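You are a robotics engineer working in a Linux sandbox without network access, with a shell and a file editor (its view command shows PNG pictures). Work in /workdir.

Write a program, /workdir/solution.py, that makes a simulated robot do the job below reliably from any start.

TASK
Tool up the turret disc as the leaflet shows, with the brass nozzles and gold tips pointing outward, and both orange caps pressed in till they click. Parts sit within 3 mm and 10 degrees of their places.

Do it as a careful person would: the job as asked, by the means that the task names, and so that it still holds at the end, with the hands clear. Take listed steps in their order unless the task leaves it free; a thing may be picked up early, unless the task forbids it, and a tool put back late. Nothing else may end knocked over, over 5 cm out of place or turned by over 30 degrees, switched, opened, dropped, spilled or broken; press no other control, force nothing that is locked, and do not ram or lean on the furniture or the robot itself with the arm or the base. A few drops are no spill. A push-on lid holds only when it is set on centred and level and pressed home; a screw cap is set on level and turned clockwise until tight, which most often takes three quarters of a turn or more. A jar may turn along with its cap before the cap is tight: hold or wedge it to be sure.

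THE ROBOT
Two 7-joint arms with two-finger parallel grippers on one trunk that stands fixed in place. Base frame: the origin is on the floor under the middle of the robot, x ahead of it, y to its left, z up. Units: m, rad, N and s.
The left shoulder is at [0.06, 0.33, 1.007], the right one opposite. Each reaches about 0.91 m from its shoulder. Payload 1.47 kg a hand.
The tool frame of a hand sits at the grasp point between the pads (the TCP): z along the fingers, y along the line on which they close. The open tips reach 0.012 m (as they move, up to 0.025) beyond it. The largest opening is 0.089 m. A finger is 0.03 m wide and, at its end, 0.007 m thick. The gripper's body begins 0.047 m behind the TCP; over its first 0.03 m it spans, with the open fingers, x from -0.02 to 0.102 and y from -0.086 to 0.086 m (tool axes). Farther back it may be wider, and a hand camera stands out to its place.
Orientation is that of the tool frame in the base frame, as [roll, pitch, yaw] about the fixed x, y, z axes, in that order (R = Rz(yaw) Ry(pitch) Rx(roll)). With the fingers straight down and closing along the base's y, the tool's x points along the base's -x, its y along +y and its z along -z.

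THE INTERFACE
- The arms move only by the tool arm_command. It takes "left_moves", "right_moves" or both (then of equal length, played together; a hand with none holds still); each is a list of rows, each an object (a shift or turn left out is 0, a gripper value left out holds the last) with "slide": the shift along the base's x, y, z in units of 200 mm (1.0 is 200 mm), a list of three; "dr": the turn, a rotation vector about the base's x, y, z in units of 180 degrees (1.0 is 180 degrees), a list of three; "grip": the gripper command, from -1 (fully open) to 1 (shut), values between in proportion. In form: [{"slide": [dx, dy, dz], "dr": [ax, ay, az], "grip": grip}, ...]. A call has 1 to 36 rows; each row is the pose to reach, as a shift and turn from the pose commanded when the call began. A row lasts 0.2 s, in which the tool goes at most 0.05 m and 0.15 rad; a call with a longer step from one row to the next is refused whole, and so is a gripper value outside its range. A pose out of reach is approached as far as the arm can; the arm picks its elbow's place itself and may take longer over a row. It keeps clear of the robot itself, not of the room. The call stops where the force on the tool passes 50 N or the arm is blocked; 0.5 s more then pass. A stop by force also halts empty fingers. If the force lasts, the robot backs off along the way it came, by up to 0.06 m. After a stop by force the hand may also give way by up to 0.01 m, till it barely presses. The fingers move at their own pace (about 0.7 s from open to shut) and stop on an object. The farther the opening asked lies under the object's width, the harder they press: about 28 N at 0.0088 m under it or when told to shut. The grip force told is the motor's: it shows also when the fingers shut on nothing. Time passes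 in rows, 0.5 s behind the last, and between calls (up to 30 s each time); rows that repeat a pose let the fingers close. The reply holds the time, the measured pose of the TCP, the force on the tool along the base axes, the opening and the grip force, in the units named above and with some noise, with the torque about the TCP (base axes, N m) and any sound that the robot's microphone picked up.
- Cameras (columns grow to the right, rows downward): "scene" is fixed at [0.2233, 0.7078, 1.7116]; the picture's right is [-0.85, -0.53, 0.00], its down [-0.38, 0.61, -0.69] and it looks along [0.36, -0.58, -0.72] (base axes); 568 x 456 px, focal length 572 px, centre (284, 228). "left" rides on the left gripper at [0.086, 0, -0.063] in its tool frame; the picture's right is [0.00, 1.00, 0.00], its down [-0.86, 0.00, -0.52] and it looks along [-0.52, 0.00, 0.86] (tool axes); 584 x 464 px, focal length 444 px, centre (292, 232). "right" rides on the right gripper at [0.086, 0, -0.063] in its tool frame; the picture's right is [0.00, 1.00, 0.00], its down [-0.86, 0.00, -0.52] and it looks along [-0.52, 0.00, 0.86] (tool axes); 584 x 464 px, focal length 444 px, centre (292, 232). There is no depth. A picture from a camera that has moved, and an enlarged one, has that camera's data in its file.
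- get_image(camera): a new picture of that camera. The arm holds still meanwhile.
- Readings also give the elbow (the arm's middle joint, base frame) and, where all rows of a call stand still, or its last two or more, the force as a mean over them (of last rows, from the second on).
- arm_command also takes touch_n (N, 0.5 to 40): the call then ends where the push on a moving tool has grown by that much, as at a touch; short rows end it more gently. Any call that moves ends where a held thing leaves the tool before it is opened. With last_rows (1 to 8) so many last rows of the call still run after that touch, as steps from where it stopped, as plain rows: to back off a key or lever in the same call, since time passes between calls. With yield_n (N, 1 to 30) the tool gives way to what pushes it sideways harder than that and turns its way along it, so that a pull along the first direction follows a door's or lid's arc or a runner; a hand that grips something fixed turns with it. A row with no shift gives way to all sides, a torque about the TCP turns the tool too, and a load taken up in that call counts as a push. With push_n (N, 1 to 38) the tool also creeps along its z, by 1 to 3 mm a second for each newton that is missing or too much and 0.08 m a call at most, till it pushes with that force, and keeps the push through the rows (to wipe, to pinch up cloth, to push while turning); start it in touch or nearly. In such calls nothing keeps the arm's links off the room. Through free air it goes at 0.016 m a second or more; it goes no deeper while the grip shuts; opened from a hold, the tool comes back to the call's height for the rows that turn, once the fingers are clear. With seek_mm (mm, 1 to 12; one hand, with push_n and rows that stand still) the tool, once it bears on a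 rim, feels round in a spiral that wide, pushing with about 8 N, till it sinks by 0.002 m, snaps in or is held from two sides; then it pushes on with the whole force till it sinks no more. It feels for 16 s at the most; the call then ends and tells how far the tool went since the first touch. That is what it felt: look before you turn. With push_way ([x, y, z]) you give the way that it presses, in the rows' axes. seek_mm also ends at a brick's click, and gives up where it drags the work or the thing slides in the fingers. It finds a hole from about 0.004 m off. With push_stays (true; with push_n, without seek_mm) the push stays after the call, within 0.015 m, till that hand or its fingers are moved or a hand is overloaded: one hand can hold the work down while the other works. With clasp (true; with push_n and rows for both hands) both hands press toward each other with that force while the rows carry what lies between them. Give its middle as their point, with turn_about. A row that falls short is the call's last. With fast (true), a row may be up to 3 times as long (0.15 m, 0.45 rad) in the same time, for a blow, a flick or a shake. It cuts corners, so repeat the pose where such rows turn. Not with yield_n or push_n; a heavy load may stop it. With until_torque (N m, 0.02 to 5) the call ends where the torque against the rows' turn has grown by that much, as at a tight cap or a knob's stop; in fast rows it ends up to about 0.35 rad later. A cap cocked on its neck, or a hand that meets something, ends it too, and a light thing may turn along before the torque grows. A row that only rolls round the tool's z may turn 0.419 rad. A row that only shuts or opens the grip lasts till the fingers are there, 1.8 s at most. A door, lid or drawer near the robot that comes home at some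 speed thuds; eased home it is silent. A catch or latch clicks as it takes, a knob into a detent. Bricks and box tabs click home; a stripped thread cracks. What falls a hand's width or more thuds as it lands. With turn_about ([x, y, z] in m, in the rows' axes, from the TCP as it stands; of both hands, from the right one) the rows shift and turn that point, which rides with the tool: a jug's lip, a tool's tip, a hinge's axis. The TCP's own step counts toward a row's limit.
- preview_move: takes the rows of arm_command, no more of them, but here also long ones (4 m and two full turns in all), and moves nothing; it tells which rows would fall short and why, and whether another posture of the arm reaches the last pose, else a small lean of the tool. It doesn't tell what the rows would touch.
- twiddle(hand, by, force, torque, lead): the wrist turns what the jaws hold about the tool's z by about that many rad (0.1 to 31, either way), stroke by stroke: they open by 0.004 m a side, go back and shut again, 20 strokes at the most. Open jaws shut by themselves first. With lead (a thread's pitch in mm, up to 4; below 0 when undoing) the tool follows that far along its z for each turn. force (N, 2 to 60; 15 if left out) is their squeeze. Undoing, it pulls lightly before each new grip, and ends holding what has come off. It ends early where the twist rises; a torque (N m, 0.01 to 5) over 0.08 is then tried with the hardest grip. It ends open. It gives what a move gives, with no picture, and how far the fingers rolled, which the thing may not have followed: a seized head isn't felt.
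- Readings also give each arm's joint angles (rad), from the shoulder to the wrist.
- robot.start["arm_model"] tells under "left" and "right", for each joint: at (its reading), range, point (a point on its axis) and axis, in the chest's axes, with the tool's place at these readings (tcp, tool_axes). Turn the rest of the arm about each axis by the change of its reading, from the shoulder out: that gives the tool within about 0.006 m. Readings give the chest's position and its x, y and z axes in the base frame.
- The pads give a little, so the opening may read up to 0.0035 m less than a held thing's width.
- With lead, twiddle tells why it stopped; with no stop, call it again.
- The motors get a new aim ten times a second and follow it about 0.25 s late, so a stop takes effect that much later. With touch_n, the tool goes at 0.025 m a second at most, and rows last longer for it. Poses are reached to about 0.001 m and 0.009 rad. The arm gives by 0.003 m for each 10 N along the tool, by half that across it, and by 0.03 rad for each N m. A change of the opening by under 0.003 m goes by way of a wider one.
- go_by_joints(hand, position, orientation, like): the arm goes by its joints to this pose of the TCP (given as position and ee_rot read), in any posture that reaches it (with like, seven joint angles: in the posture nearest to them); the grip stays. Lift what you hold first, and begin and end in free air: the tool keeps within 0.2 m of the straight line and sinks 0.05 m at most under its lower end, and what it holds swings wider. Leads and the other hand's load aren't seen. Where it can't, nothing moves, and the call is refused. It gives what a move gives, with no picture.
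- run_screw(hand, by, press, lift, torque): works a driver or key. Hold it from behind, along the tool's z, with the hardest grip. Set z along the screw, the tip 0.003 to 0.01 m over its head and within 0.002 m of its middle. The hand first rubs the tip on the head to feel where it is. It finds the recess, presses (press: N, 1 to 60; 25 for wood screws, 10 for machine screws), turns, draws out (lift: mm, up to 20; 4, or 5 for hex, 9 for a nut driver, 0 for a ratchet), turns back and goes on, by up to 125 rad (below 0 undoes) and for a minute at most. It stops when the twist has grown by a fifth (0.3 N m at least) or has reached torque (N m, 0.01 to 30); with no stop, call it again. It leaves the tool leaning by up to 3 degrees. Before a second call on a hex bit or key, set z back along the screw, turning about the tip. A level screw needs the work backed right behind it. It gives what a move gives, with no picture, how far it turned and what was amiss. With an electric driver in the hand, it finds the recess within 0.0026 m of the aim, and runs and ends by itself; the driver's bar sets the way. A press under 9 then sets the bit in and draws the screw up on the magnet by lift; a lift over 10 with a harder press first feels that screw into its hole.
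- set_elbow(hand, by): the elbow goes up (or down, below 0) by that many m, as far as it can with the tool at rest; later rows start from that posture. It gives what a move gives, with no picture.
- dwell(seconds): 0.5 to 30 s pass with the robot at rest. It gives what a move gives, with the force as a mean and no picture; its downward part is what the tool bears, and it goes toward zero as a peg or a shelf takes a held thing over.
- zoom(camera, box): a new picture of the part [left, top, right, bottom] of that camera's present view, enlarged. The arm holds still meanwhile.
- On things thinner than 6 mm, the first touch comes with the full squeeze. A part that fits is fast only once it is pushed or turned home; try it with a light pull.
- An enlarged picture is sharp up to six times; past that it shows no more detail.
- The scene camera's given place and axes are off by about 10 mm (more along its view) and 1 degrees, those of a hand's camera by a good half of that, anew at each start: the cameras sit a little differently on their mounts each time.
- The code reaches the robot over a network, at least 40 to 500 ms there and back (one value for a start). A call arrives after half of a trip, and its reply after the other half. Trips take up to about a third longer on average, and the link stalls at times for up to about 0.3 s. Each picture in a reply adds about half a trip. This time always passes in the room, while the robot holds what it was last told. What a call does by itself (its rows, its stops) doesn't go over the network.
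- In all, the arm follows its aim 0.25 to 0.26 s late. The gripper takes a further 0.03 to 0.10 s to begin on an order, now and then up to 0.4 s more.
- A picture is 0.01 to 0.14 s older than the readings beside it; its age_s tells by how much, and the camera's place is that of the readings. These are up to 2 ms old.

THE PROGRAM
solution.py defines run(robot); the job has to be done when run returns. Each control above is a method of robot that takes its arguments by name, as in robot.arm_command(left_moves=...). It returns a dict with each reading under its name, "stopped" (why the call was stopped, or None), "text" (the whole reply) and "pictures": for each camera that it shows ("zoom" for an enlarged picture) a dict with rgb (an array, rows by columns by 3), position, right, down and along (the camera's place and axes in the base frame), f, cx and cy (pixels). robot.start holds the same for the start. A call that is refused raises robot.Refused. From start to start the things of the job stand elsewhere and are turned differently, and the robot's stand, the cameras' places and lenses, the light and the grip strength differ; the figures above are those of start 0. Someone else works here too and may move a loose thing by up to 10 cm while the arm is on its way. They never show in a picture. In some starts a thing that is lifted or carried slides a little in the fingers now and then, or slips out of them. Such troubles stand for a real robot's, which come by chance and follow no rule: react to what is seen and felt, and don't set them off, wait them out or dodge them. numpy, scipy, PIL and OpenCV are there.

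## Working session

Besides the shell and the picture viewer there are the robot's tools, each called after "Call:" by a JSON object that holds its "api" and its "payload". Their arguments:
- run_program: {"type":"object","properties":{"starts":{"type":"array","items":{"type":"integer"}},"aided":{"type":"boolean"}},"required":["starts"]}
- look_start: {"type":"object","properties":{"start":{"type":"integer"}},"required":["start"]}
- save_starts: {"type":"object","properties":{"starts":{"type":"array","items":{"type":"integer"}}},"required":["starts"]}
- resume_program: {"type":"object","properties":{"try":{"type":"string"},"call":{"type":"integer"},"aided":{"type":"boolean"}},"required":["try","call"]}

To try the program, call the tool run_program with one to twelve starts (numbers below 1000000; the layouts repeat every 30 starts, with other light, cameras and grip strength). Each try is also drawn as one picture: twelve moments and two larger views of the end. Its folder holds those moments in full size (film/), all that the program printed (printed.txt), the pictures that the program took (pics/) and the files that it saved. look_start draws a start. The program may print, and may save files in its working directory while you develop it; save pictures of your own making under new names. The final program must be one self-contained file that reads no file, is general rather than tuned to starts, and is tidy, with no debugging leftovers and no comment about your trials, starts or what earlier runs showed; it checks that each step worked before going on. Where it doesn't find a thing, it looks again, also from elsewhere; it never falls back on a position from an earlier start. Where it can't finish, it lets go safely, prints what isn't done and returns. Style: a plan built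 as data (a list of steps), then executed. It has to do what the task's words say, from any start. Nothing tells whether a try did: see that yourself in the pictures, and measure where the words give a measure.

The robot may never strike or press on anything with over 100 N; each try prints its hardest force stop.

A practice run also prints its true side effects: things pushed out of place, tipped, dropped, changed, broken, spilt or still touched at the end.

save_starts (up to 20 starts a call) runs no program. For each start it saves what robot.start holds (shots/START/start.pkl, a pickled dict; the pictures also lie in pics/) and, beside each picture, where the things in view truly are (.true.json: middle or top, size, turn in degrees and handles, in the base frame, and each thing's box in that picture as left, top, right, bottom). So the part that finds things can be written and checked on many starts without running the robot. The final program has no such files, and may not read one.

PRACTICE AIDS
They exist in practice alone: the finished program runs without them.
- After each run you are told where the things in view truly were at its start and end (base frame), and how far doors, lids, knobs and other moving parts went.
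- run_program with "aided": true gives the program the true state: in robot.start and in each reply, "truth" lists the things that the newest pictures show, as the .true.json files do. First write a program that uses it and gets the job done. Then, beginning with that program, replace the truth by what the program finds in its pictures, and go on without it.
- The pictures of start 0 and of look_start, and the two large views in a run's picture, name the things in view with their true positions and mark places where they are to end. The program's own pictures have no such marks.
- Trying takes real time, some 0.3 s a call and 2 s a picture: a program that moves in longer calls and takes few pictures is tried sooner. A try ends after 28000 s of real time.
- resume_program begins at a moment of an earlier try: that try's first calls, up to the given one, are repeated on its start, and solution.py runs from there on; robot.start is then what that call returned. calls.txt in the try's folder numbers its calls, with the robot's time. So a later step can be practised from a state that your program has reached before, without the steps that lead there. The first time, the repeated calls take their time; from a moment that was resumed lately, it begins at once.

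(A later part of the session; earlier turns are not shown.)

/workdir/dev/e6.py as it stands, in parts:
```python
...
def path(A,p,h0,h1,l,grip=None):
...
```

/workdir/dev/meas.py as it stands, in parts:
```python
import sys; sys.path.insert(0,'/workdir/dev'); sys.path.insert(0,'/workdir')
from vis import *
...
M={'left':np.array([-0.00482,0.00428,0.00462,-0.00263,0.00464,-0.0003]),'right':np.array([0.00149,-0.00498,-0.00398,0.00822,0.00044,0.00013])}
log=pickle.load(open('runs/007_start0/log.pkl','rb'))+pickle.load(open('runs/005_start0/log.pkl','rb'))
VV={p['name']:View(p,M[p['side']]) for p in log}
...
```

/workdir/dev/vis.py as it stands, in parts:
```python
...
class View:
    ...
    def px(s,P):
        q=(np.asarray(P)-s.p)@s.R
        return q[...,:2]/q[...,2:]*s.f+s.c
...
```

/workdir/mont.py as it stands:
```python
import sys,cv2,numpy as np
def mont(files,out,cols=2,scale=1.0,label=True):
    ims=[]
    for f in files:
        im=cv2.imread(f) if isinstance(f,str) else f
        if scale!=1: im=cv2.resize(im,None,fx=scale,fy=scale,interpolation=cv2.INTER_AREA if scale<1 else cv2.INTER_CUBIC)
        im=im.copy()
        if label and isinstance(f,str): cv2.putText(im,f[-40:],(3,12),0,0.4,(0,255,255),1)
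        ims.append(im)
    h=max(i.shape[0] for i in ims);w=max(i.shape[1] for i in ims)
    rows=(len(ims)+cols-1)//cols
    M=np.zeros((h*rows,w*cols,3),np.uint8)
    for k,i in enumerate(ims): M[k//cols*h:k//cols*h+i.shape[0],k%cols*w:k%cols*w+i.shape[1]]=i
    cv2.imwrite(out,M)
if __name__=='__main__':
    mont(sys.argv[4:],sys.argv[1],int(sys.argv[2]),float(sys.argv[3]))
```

View /workdir/pics/m1.png

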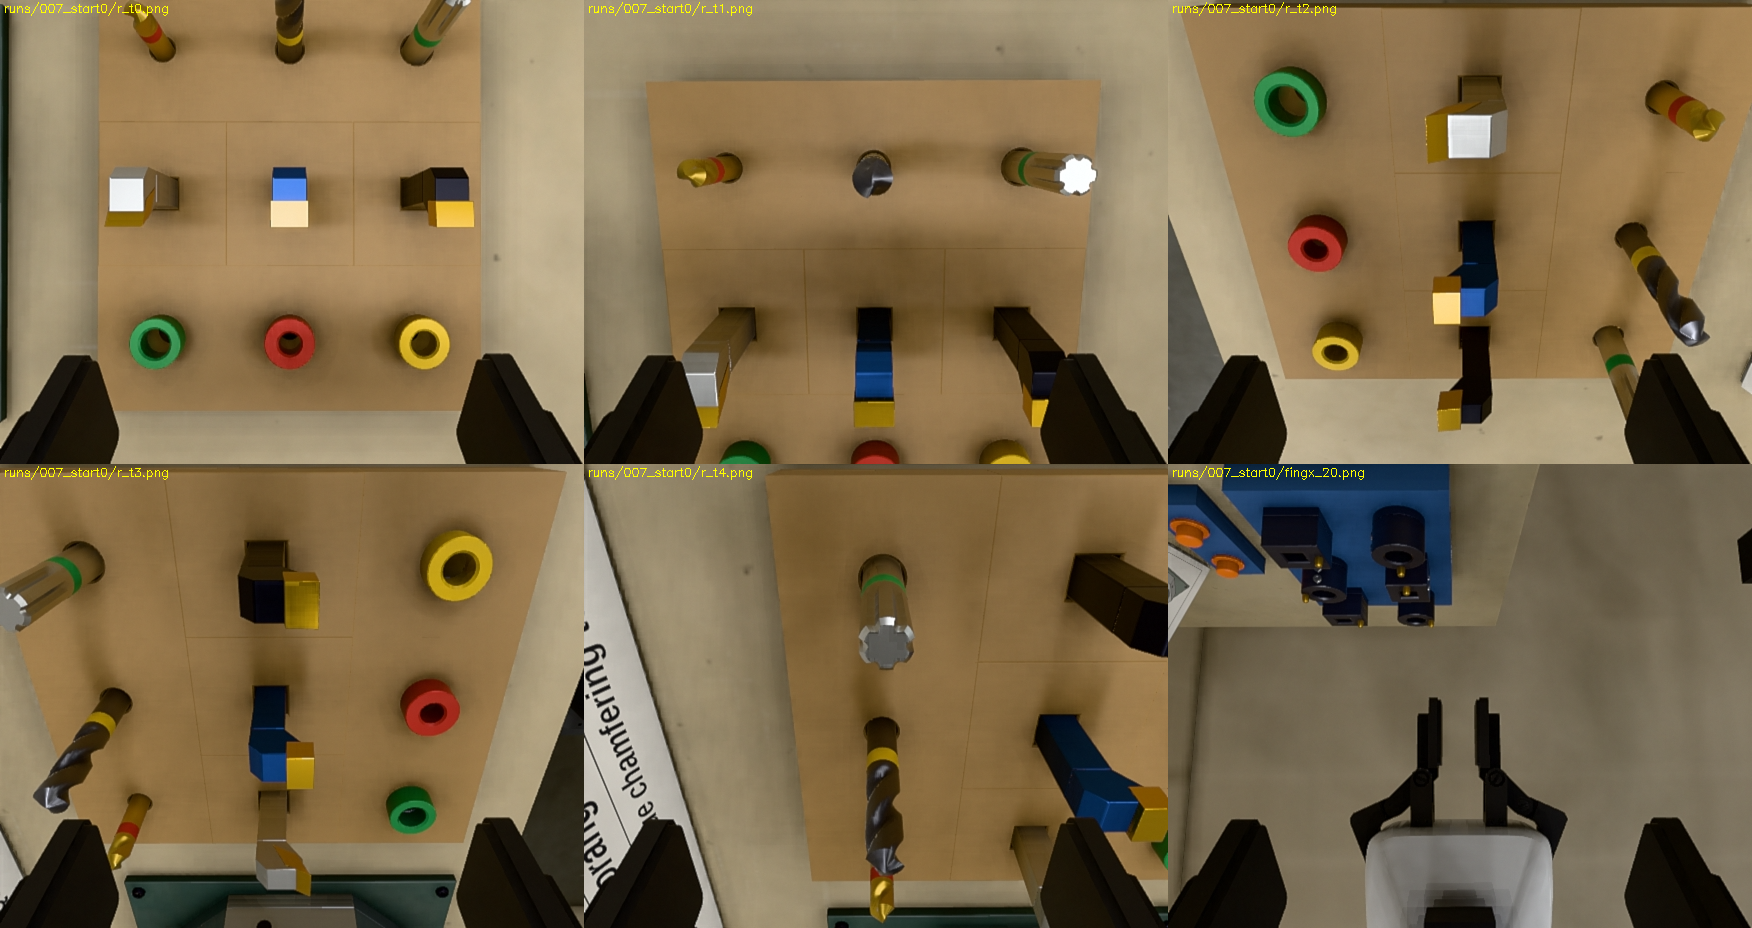

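View /workdir/pics/m2.png

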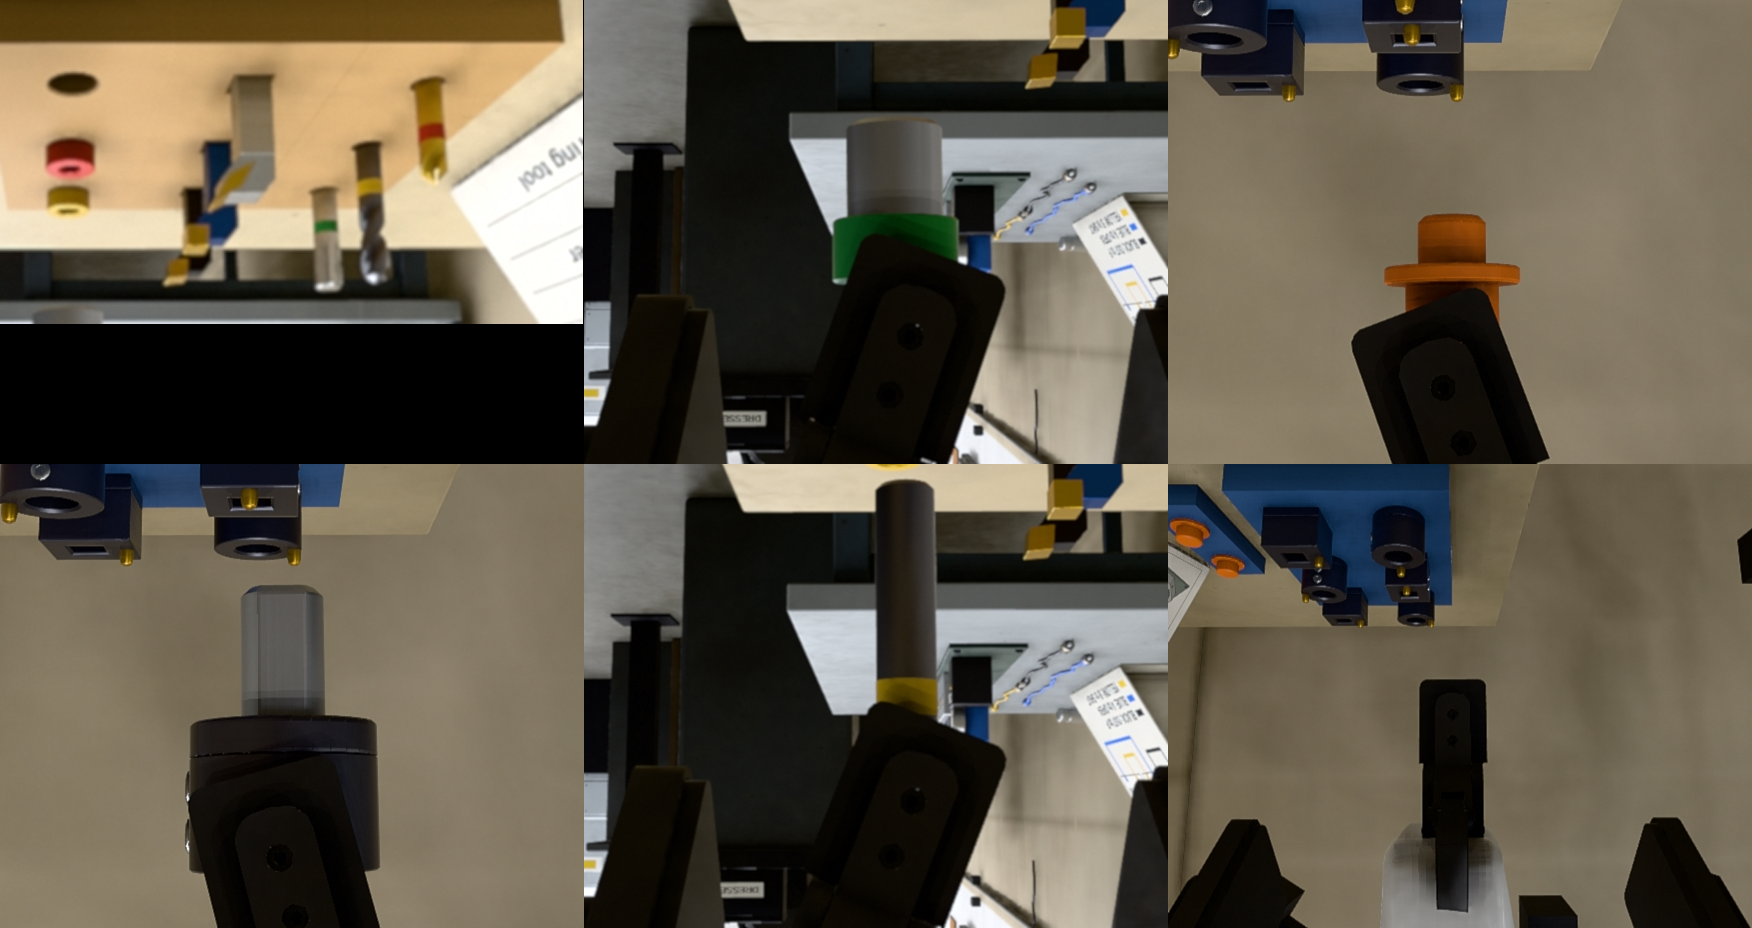

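```bash
cd /workdir; cat > dev/prof.py <<'E'
import sys; sys.path.insert(0,'/workdir/dev'); sys.path.insert(0,'/workdir')
from vis import *
from mont import mont
M={'left':np.array([-0.00482,0.00428,0.00462,-0.00263,0.00464,-0.0003]),'right':np.array([0.00149,-0.00498,-0.00398,0.00822,0.00044,0.00013])}
log=pickle.load(open('runs/007_start0/log.pkl','rb'))+pickle.load(open('runs/008_start0/log.pkl','rb'))
VV={p['name']:View(p,M[p['side']]) for p in log}
def side(v,x0,y,z0,z1,half=0.025,S=10,sg=-1):
    xs=np.arange(-half,half,0.001/S); zs=np.arange(z1,z0,-0.001/S)
    X,Z=np.meshgrid(xs,zs); P=np.stack([x0+sg*X,y+0*X,0.748+Z],-1); uv=v.px(P).astype(np.float32)
    im=cv2.remap(v.rgb,uv[...,0],uv[...,1],cv2.INTER_CUBIC)[...,::-1].copy()
    im=(255*(im/255.)**0.6).astype(np.uint8)
    for k in range(-20,21,5):
        c=int((k*0.001+half)*1000*S); im[::6,c]=(255,255,0); cv2.putText(im,str(k),(c-8,12),0,0.4,(0,0,255),1)
    for k in range(int(z0*1000)+5,int(z1*1000),5):
        r=int((z1*1000-k)*S); im[r,::6]=(255,255,0); cv2.putText(im,str(k),(0,r+4),0,0.4,(0,0,255),1)
    return im
ims=[]
for name,y,s in (('r_t3',-0.245,-1),('r_t3',-0.32,-1),('r_t3',-0.395,-1),('r_t2',-0.245,1),('r_t2',-0.32,1),('r_t2',-0.395,1),('slv_s',-0.245,1),('fin_s',-0.32,1),('cham_s',-0.395,1)):
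    v=VV[name]; s=np.sign(v.p[1]-y); print(name,v.p); ims.append(side(v,0.670,y+s*0.008,0.050,0.095))
mont(ims,'pics/m1.png',3)
E
python dev/prof.py
```

```text
r_t3 [ 0.65801761 -0.44632045  0.9810458 ]
r_t3 [ 0.65801761 -0.44632045  0.9810458 ]
r_t3 [ 0.65801761 -0.44632045  0.9810458 ]
r_t2 [ 0.66047798 -0.19378056  0.98206092]
r_t2 [ 0.66047798 -0.19378056  0.98206092]
r_t2 [ 0.66047798 -0.19378056  0.98206092]
slv_s [0.57617008 0.11507786 0.95360662]
fin_s [0.57627057 0.11517704 0.95360607]
cham_s [0.57627102 0.11527676 0.95360627]
```

View /workdir/pics/m1.png

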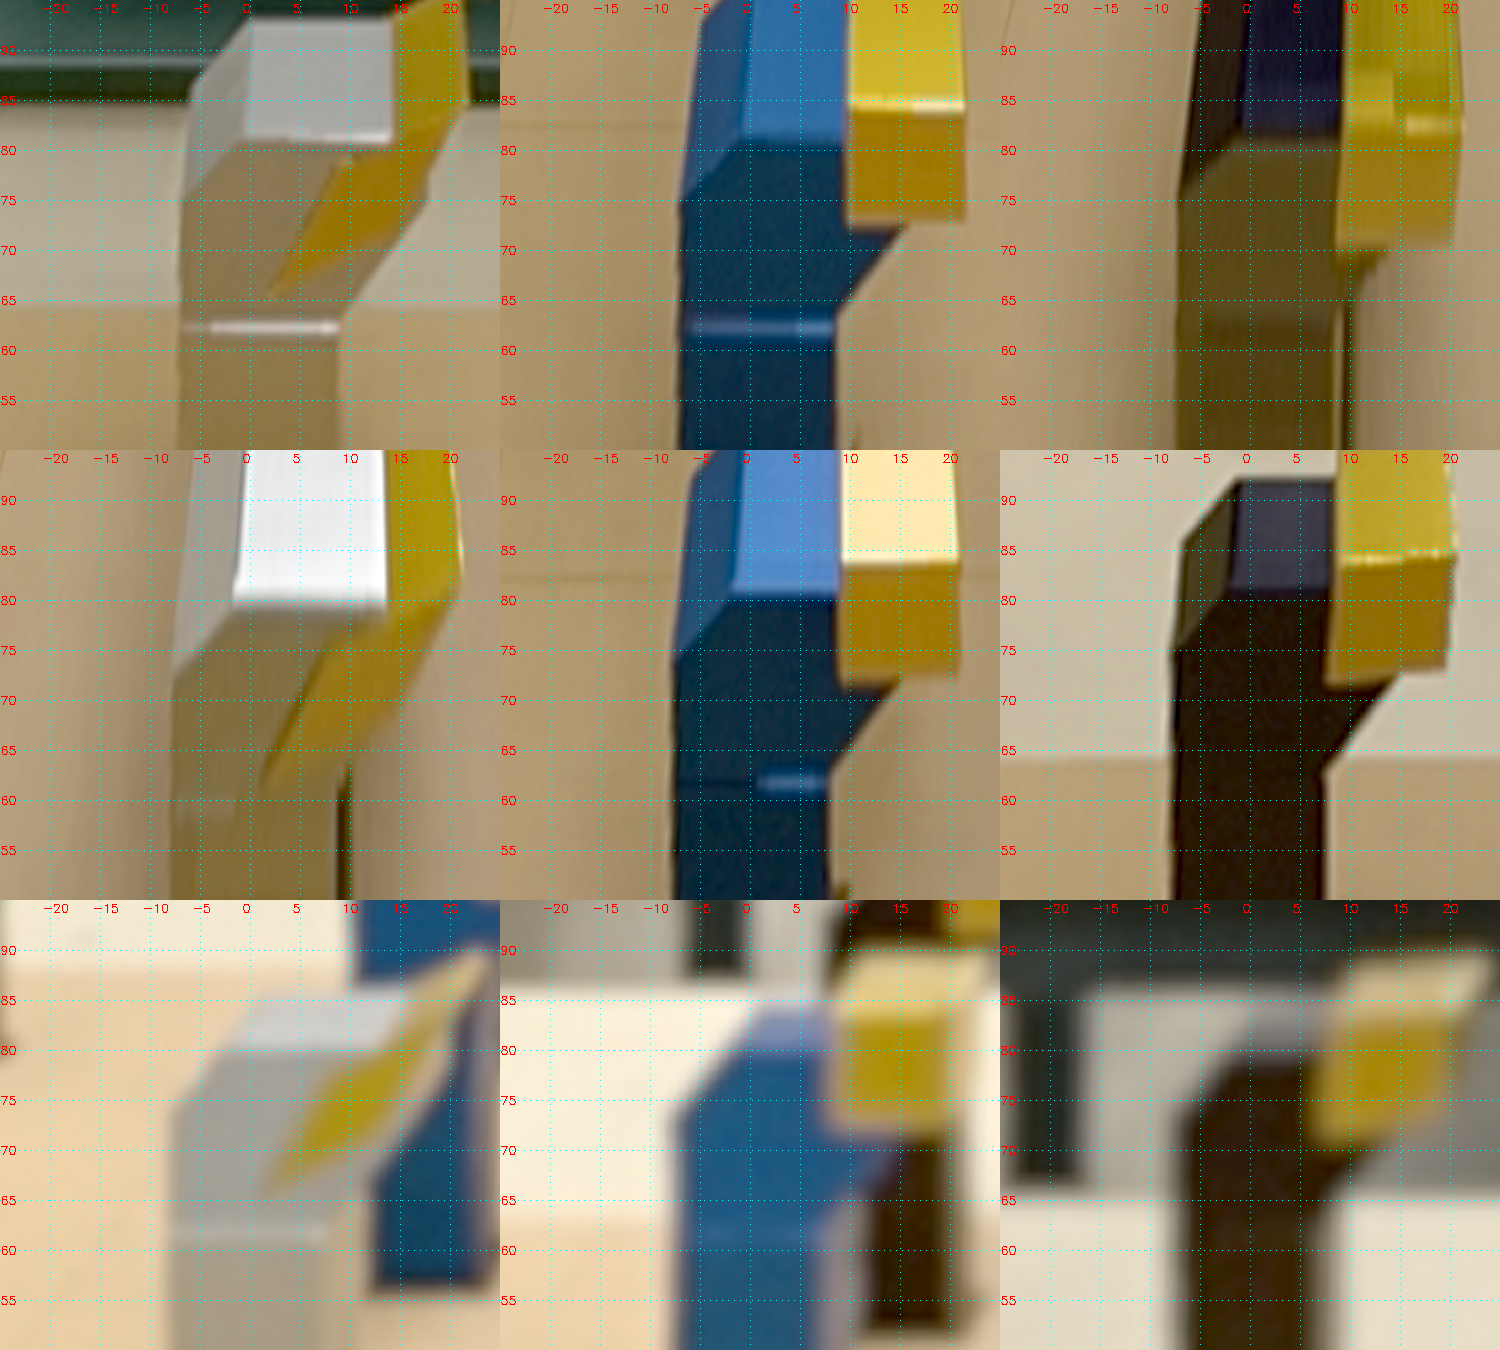

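```bash
cd /workdir; ls runs/001_start0 runs/003_start0 runs/004_start0 runs/006_start0 pics | tr '\n' ' '; ls runs/001_start0/pics | tr '\n' ' '; grep -n -A6 "preview" dev/e*.py | head -40; grep -h -i "preview\|short" runs/00[1-6]*/printed.txt | head -12 | cut -c1-600
```

```text
pics: cal_l.png cal_r.png m1.png m2.png  runs/001_start0: calls.txt film film.png pics printed.txt solution.py z_disc.png z_hold.png z_l1.png z_l2.png z_l3.png z_l4.png z_leaf.png z_lst.png z_tools.png  runs/003_start0: calls.txt film film.png pics printed.txt solution.py z_0.png z_1.png z_2.png z_3.png z_4.png z_5.png z_6.png  runs/004_start0: calls.txt film film.png pics printed.txt solution.py  runs/006_start0: calls.txt film film.png pics printed.txt solution.py 000_left.json 000_left.png 000_right.json 000_right.png 000_scene.json 000_scene.png 001_zoom.json 001_zoom.png 002_zoom.json 002_zoom.png 003_zoom.json 003_zoom.png 004_zoom.json 004_zoom.png 005_zoom.json 005_zoom.png 006_zoom.json 006_zoom.png 007_zoom.json 007_zoom.png 008_zoom.json 008_zoom.png 009_zoom.json 009_zoom.png [0.56, 0.32, 0.85] 45 left hand would fall short: row 19, 20 (row 19: joint 7 at its end (1 is at the shoulder); short by 0.004 m and 0.017 rad; another posture of the arm reaches the last pose)
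[0.56, 0.32, 0.85] 90 left hand would fall short: row 10, 11, 12, 13, 14, 15, 16, 17, 18, 19, 20 (row 10: joint 7 at its end (1 is at the shoulder); short by 0.003 m and 0.052 rad; another posture of the arm reaches the last pose)
[0.56, 0.32, 0.85] 135 left hand would fall short: row 7, 8, 9, 10, 11, 12, 13, 14, 15, 16, 17, 18, 19, 20 (row 7: joint 7 at its end (1 is at the shoulder); short by 0.006 m and 0.087 rad; another posture of the arm reaches the last pose)
[0.56, 0.32, 0.85] 170 left hand would fall short: row 6, 7, 8, 9, 10, 11, 12, 13, 14, 15, 16, 17, 18, 19, 20 (row 6: joint 7 at its end (1 is at the shoulder); short by 0.008 m and 0.14 rad; another posture of the arm reaches the last pose)
[0.56, 0.0, 0.87] 45 left hand would fall short: row 11, 12, 13, 14, 15, 16, 17, 18, 19, 20 (row 11: joint 7 at its end (1 is at the shoulder); short by 0.019 m and 0.052 rad; another posture of the arm reaches the last pose)
[0.56, 0.0, 0.87] 90 left hand would fall short: row 7, 8, 9, 10, 11, 12, 13, 14, 15, 16, 17, 18, 19, 20 (row 7: joint 7 at its end (1 is at the shoulder); short by 0.009 m and 0.035 rad; another posture of the arm reaches the last pose)
[0.56, 0.0, 0.87] 135 left hand would fall short: row 5, 6, 7, 8, 9, 10, 11, 12, 13, 14, 15, 16, 17, 18, 19, 20 (row 5: joint 7 at its end (1 is at the shoulder); short by 0.003 m and 0.017 rad; another posture of the arm reaches the last pose)
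[0.56, 0.0, 0.87] 170 left hand would fall short: row 5, 6, 7, 8, 9, 10, 11, 12, 13, 14, 15, 16, 17, 18, 19, 20 (row 5: joint 7 at its end (1 is at the shoulder); short by 0.016 m and 0.14 rad; another posture of the arm reaches the last pose)
[0.74, 0.0, 0.87] -170 left hand would fall short: row 18, 19, 20 (row 18: the arm is stretched; short by 0.021 m and 0.157 rad; no clear posture reaches the last pose from here; it does with the tool turned by [0.087, -0.524, 0.0] rad about the base axes)
[0.74, 0.0, 0.87] -135 left hand would fall short: row 18, 19, 20 (row 18: the arm is stretched; short by 0.021 m and 0.122 rad; no clear posture reaches the last pose from here; it does with the tool turned by [0.0, -0.524, 0.0] rad about the base axes)
[0.74, 0.0, 0.87] -90 left hand would fall short: row 18, 19, 20 (row 18: the arm is stretched; short by 0.022 m and 0.087 rad; no clear posture reaches the last pose from here; it does with the tool turned by [0.0, -0.524, 0.0] rad about the base axes)
[0.74, 0.0, 0.87] -45 left hand would fall short: row 18, 19, 20 (row 18: the arm is stretched; short by 0.021 m and 0.035 rad; no clear posture reaches the last pose from here; it does with the tool turned by [0.0, -0.524, 0.0] rad about the base axes)
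```

```bash
cd /workdir; d=runs/003_start0; python mont.py pics/m1.png 3 1 $d/z_0.png $d/z_1.png $d/z_2.png $d/z_3.png $d/z_4.png runs/001_start0/z_leaf.png
```

```text
(no output)
```

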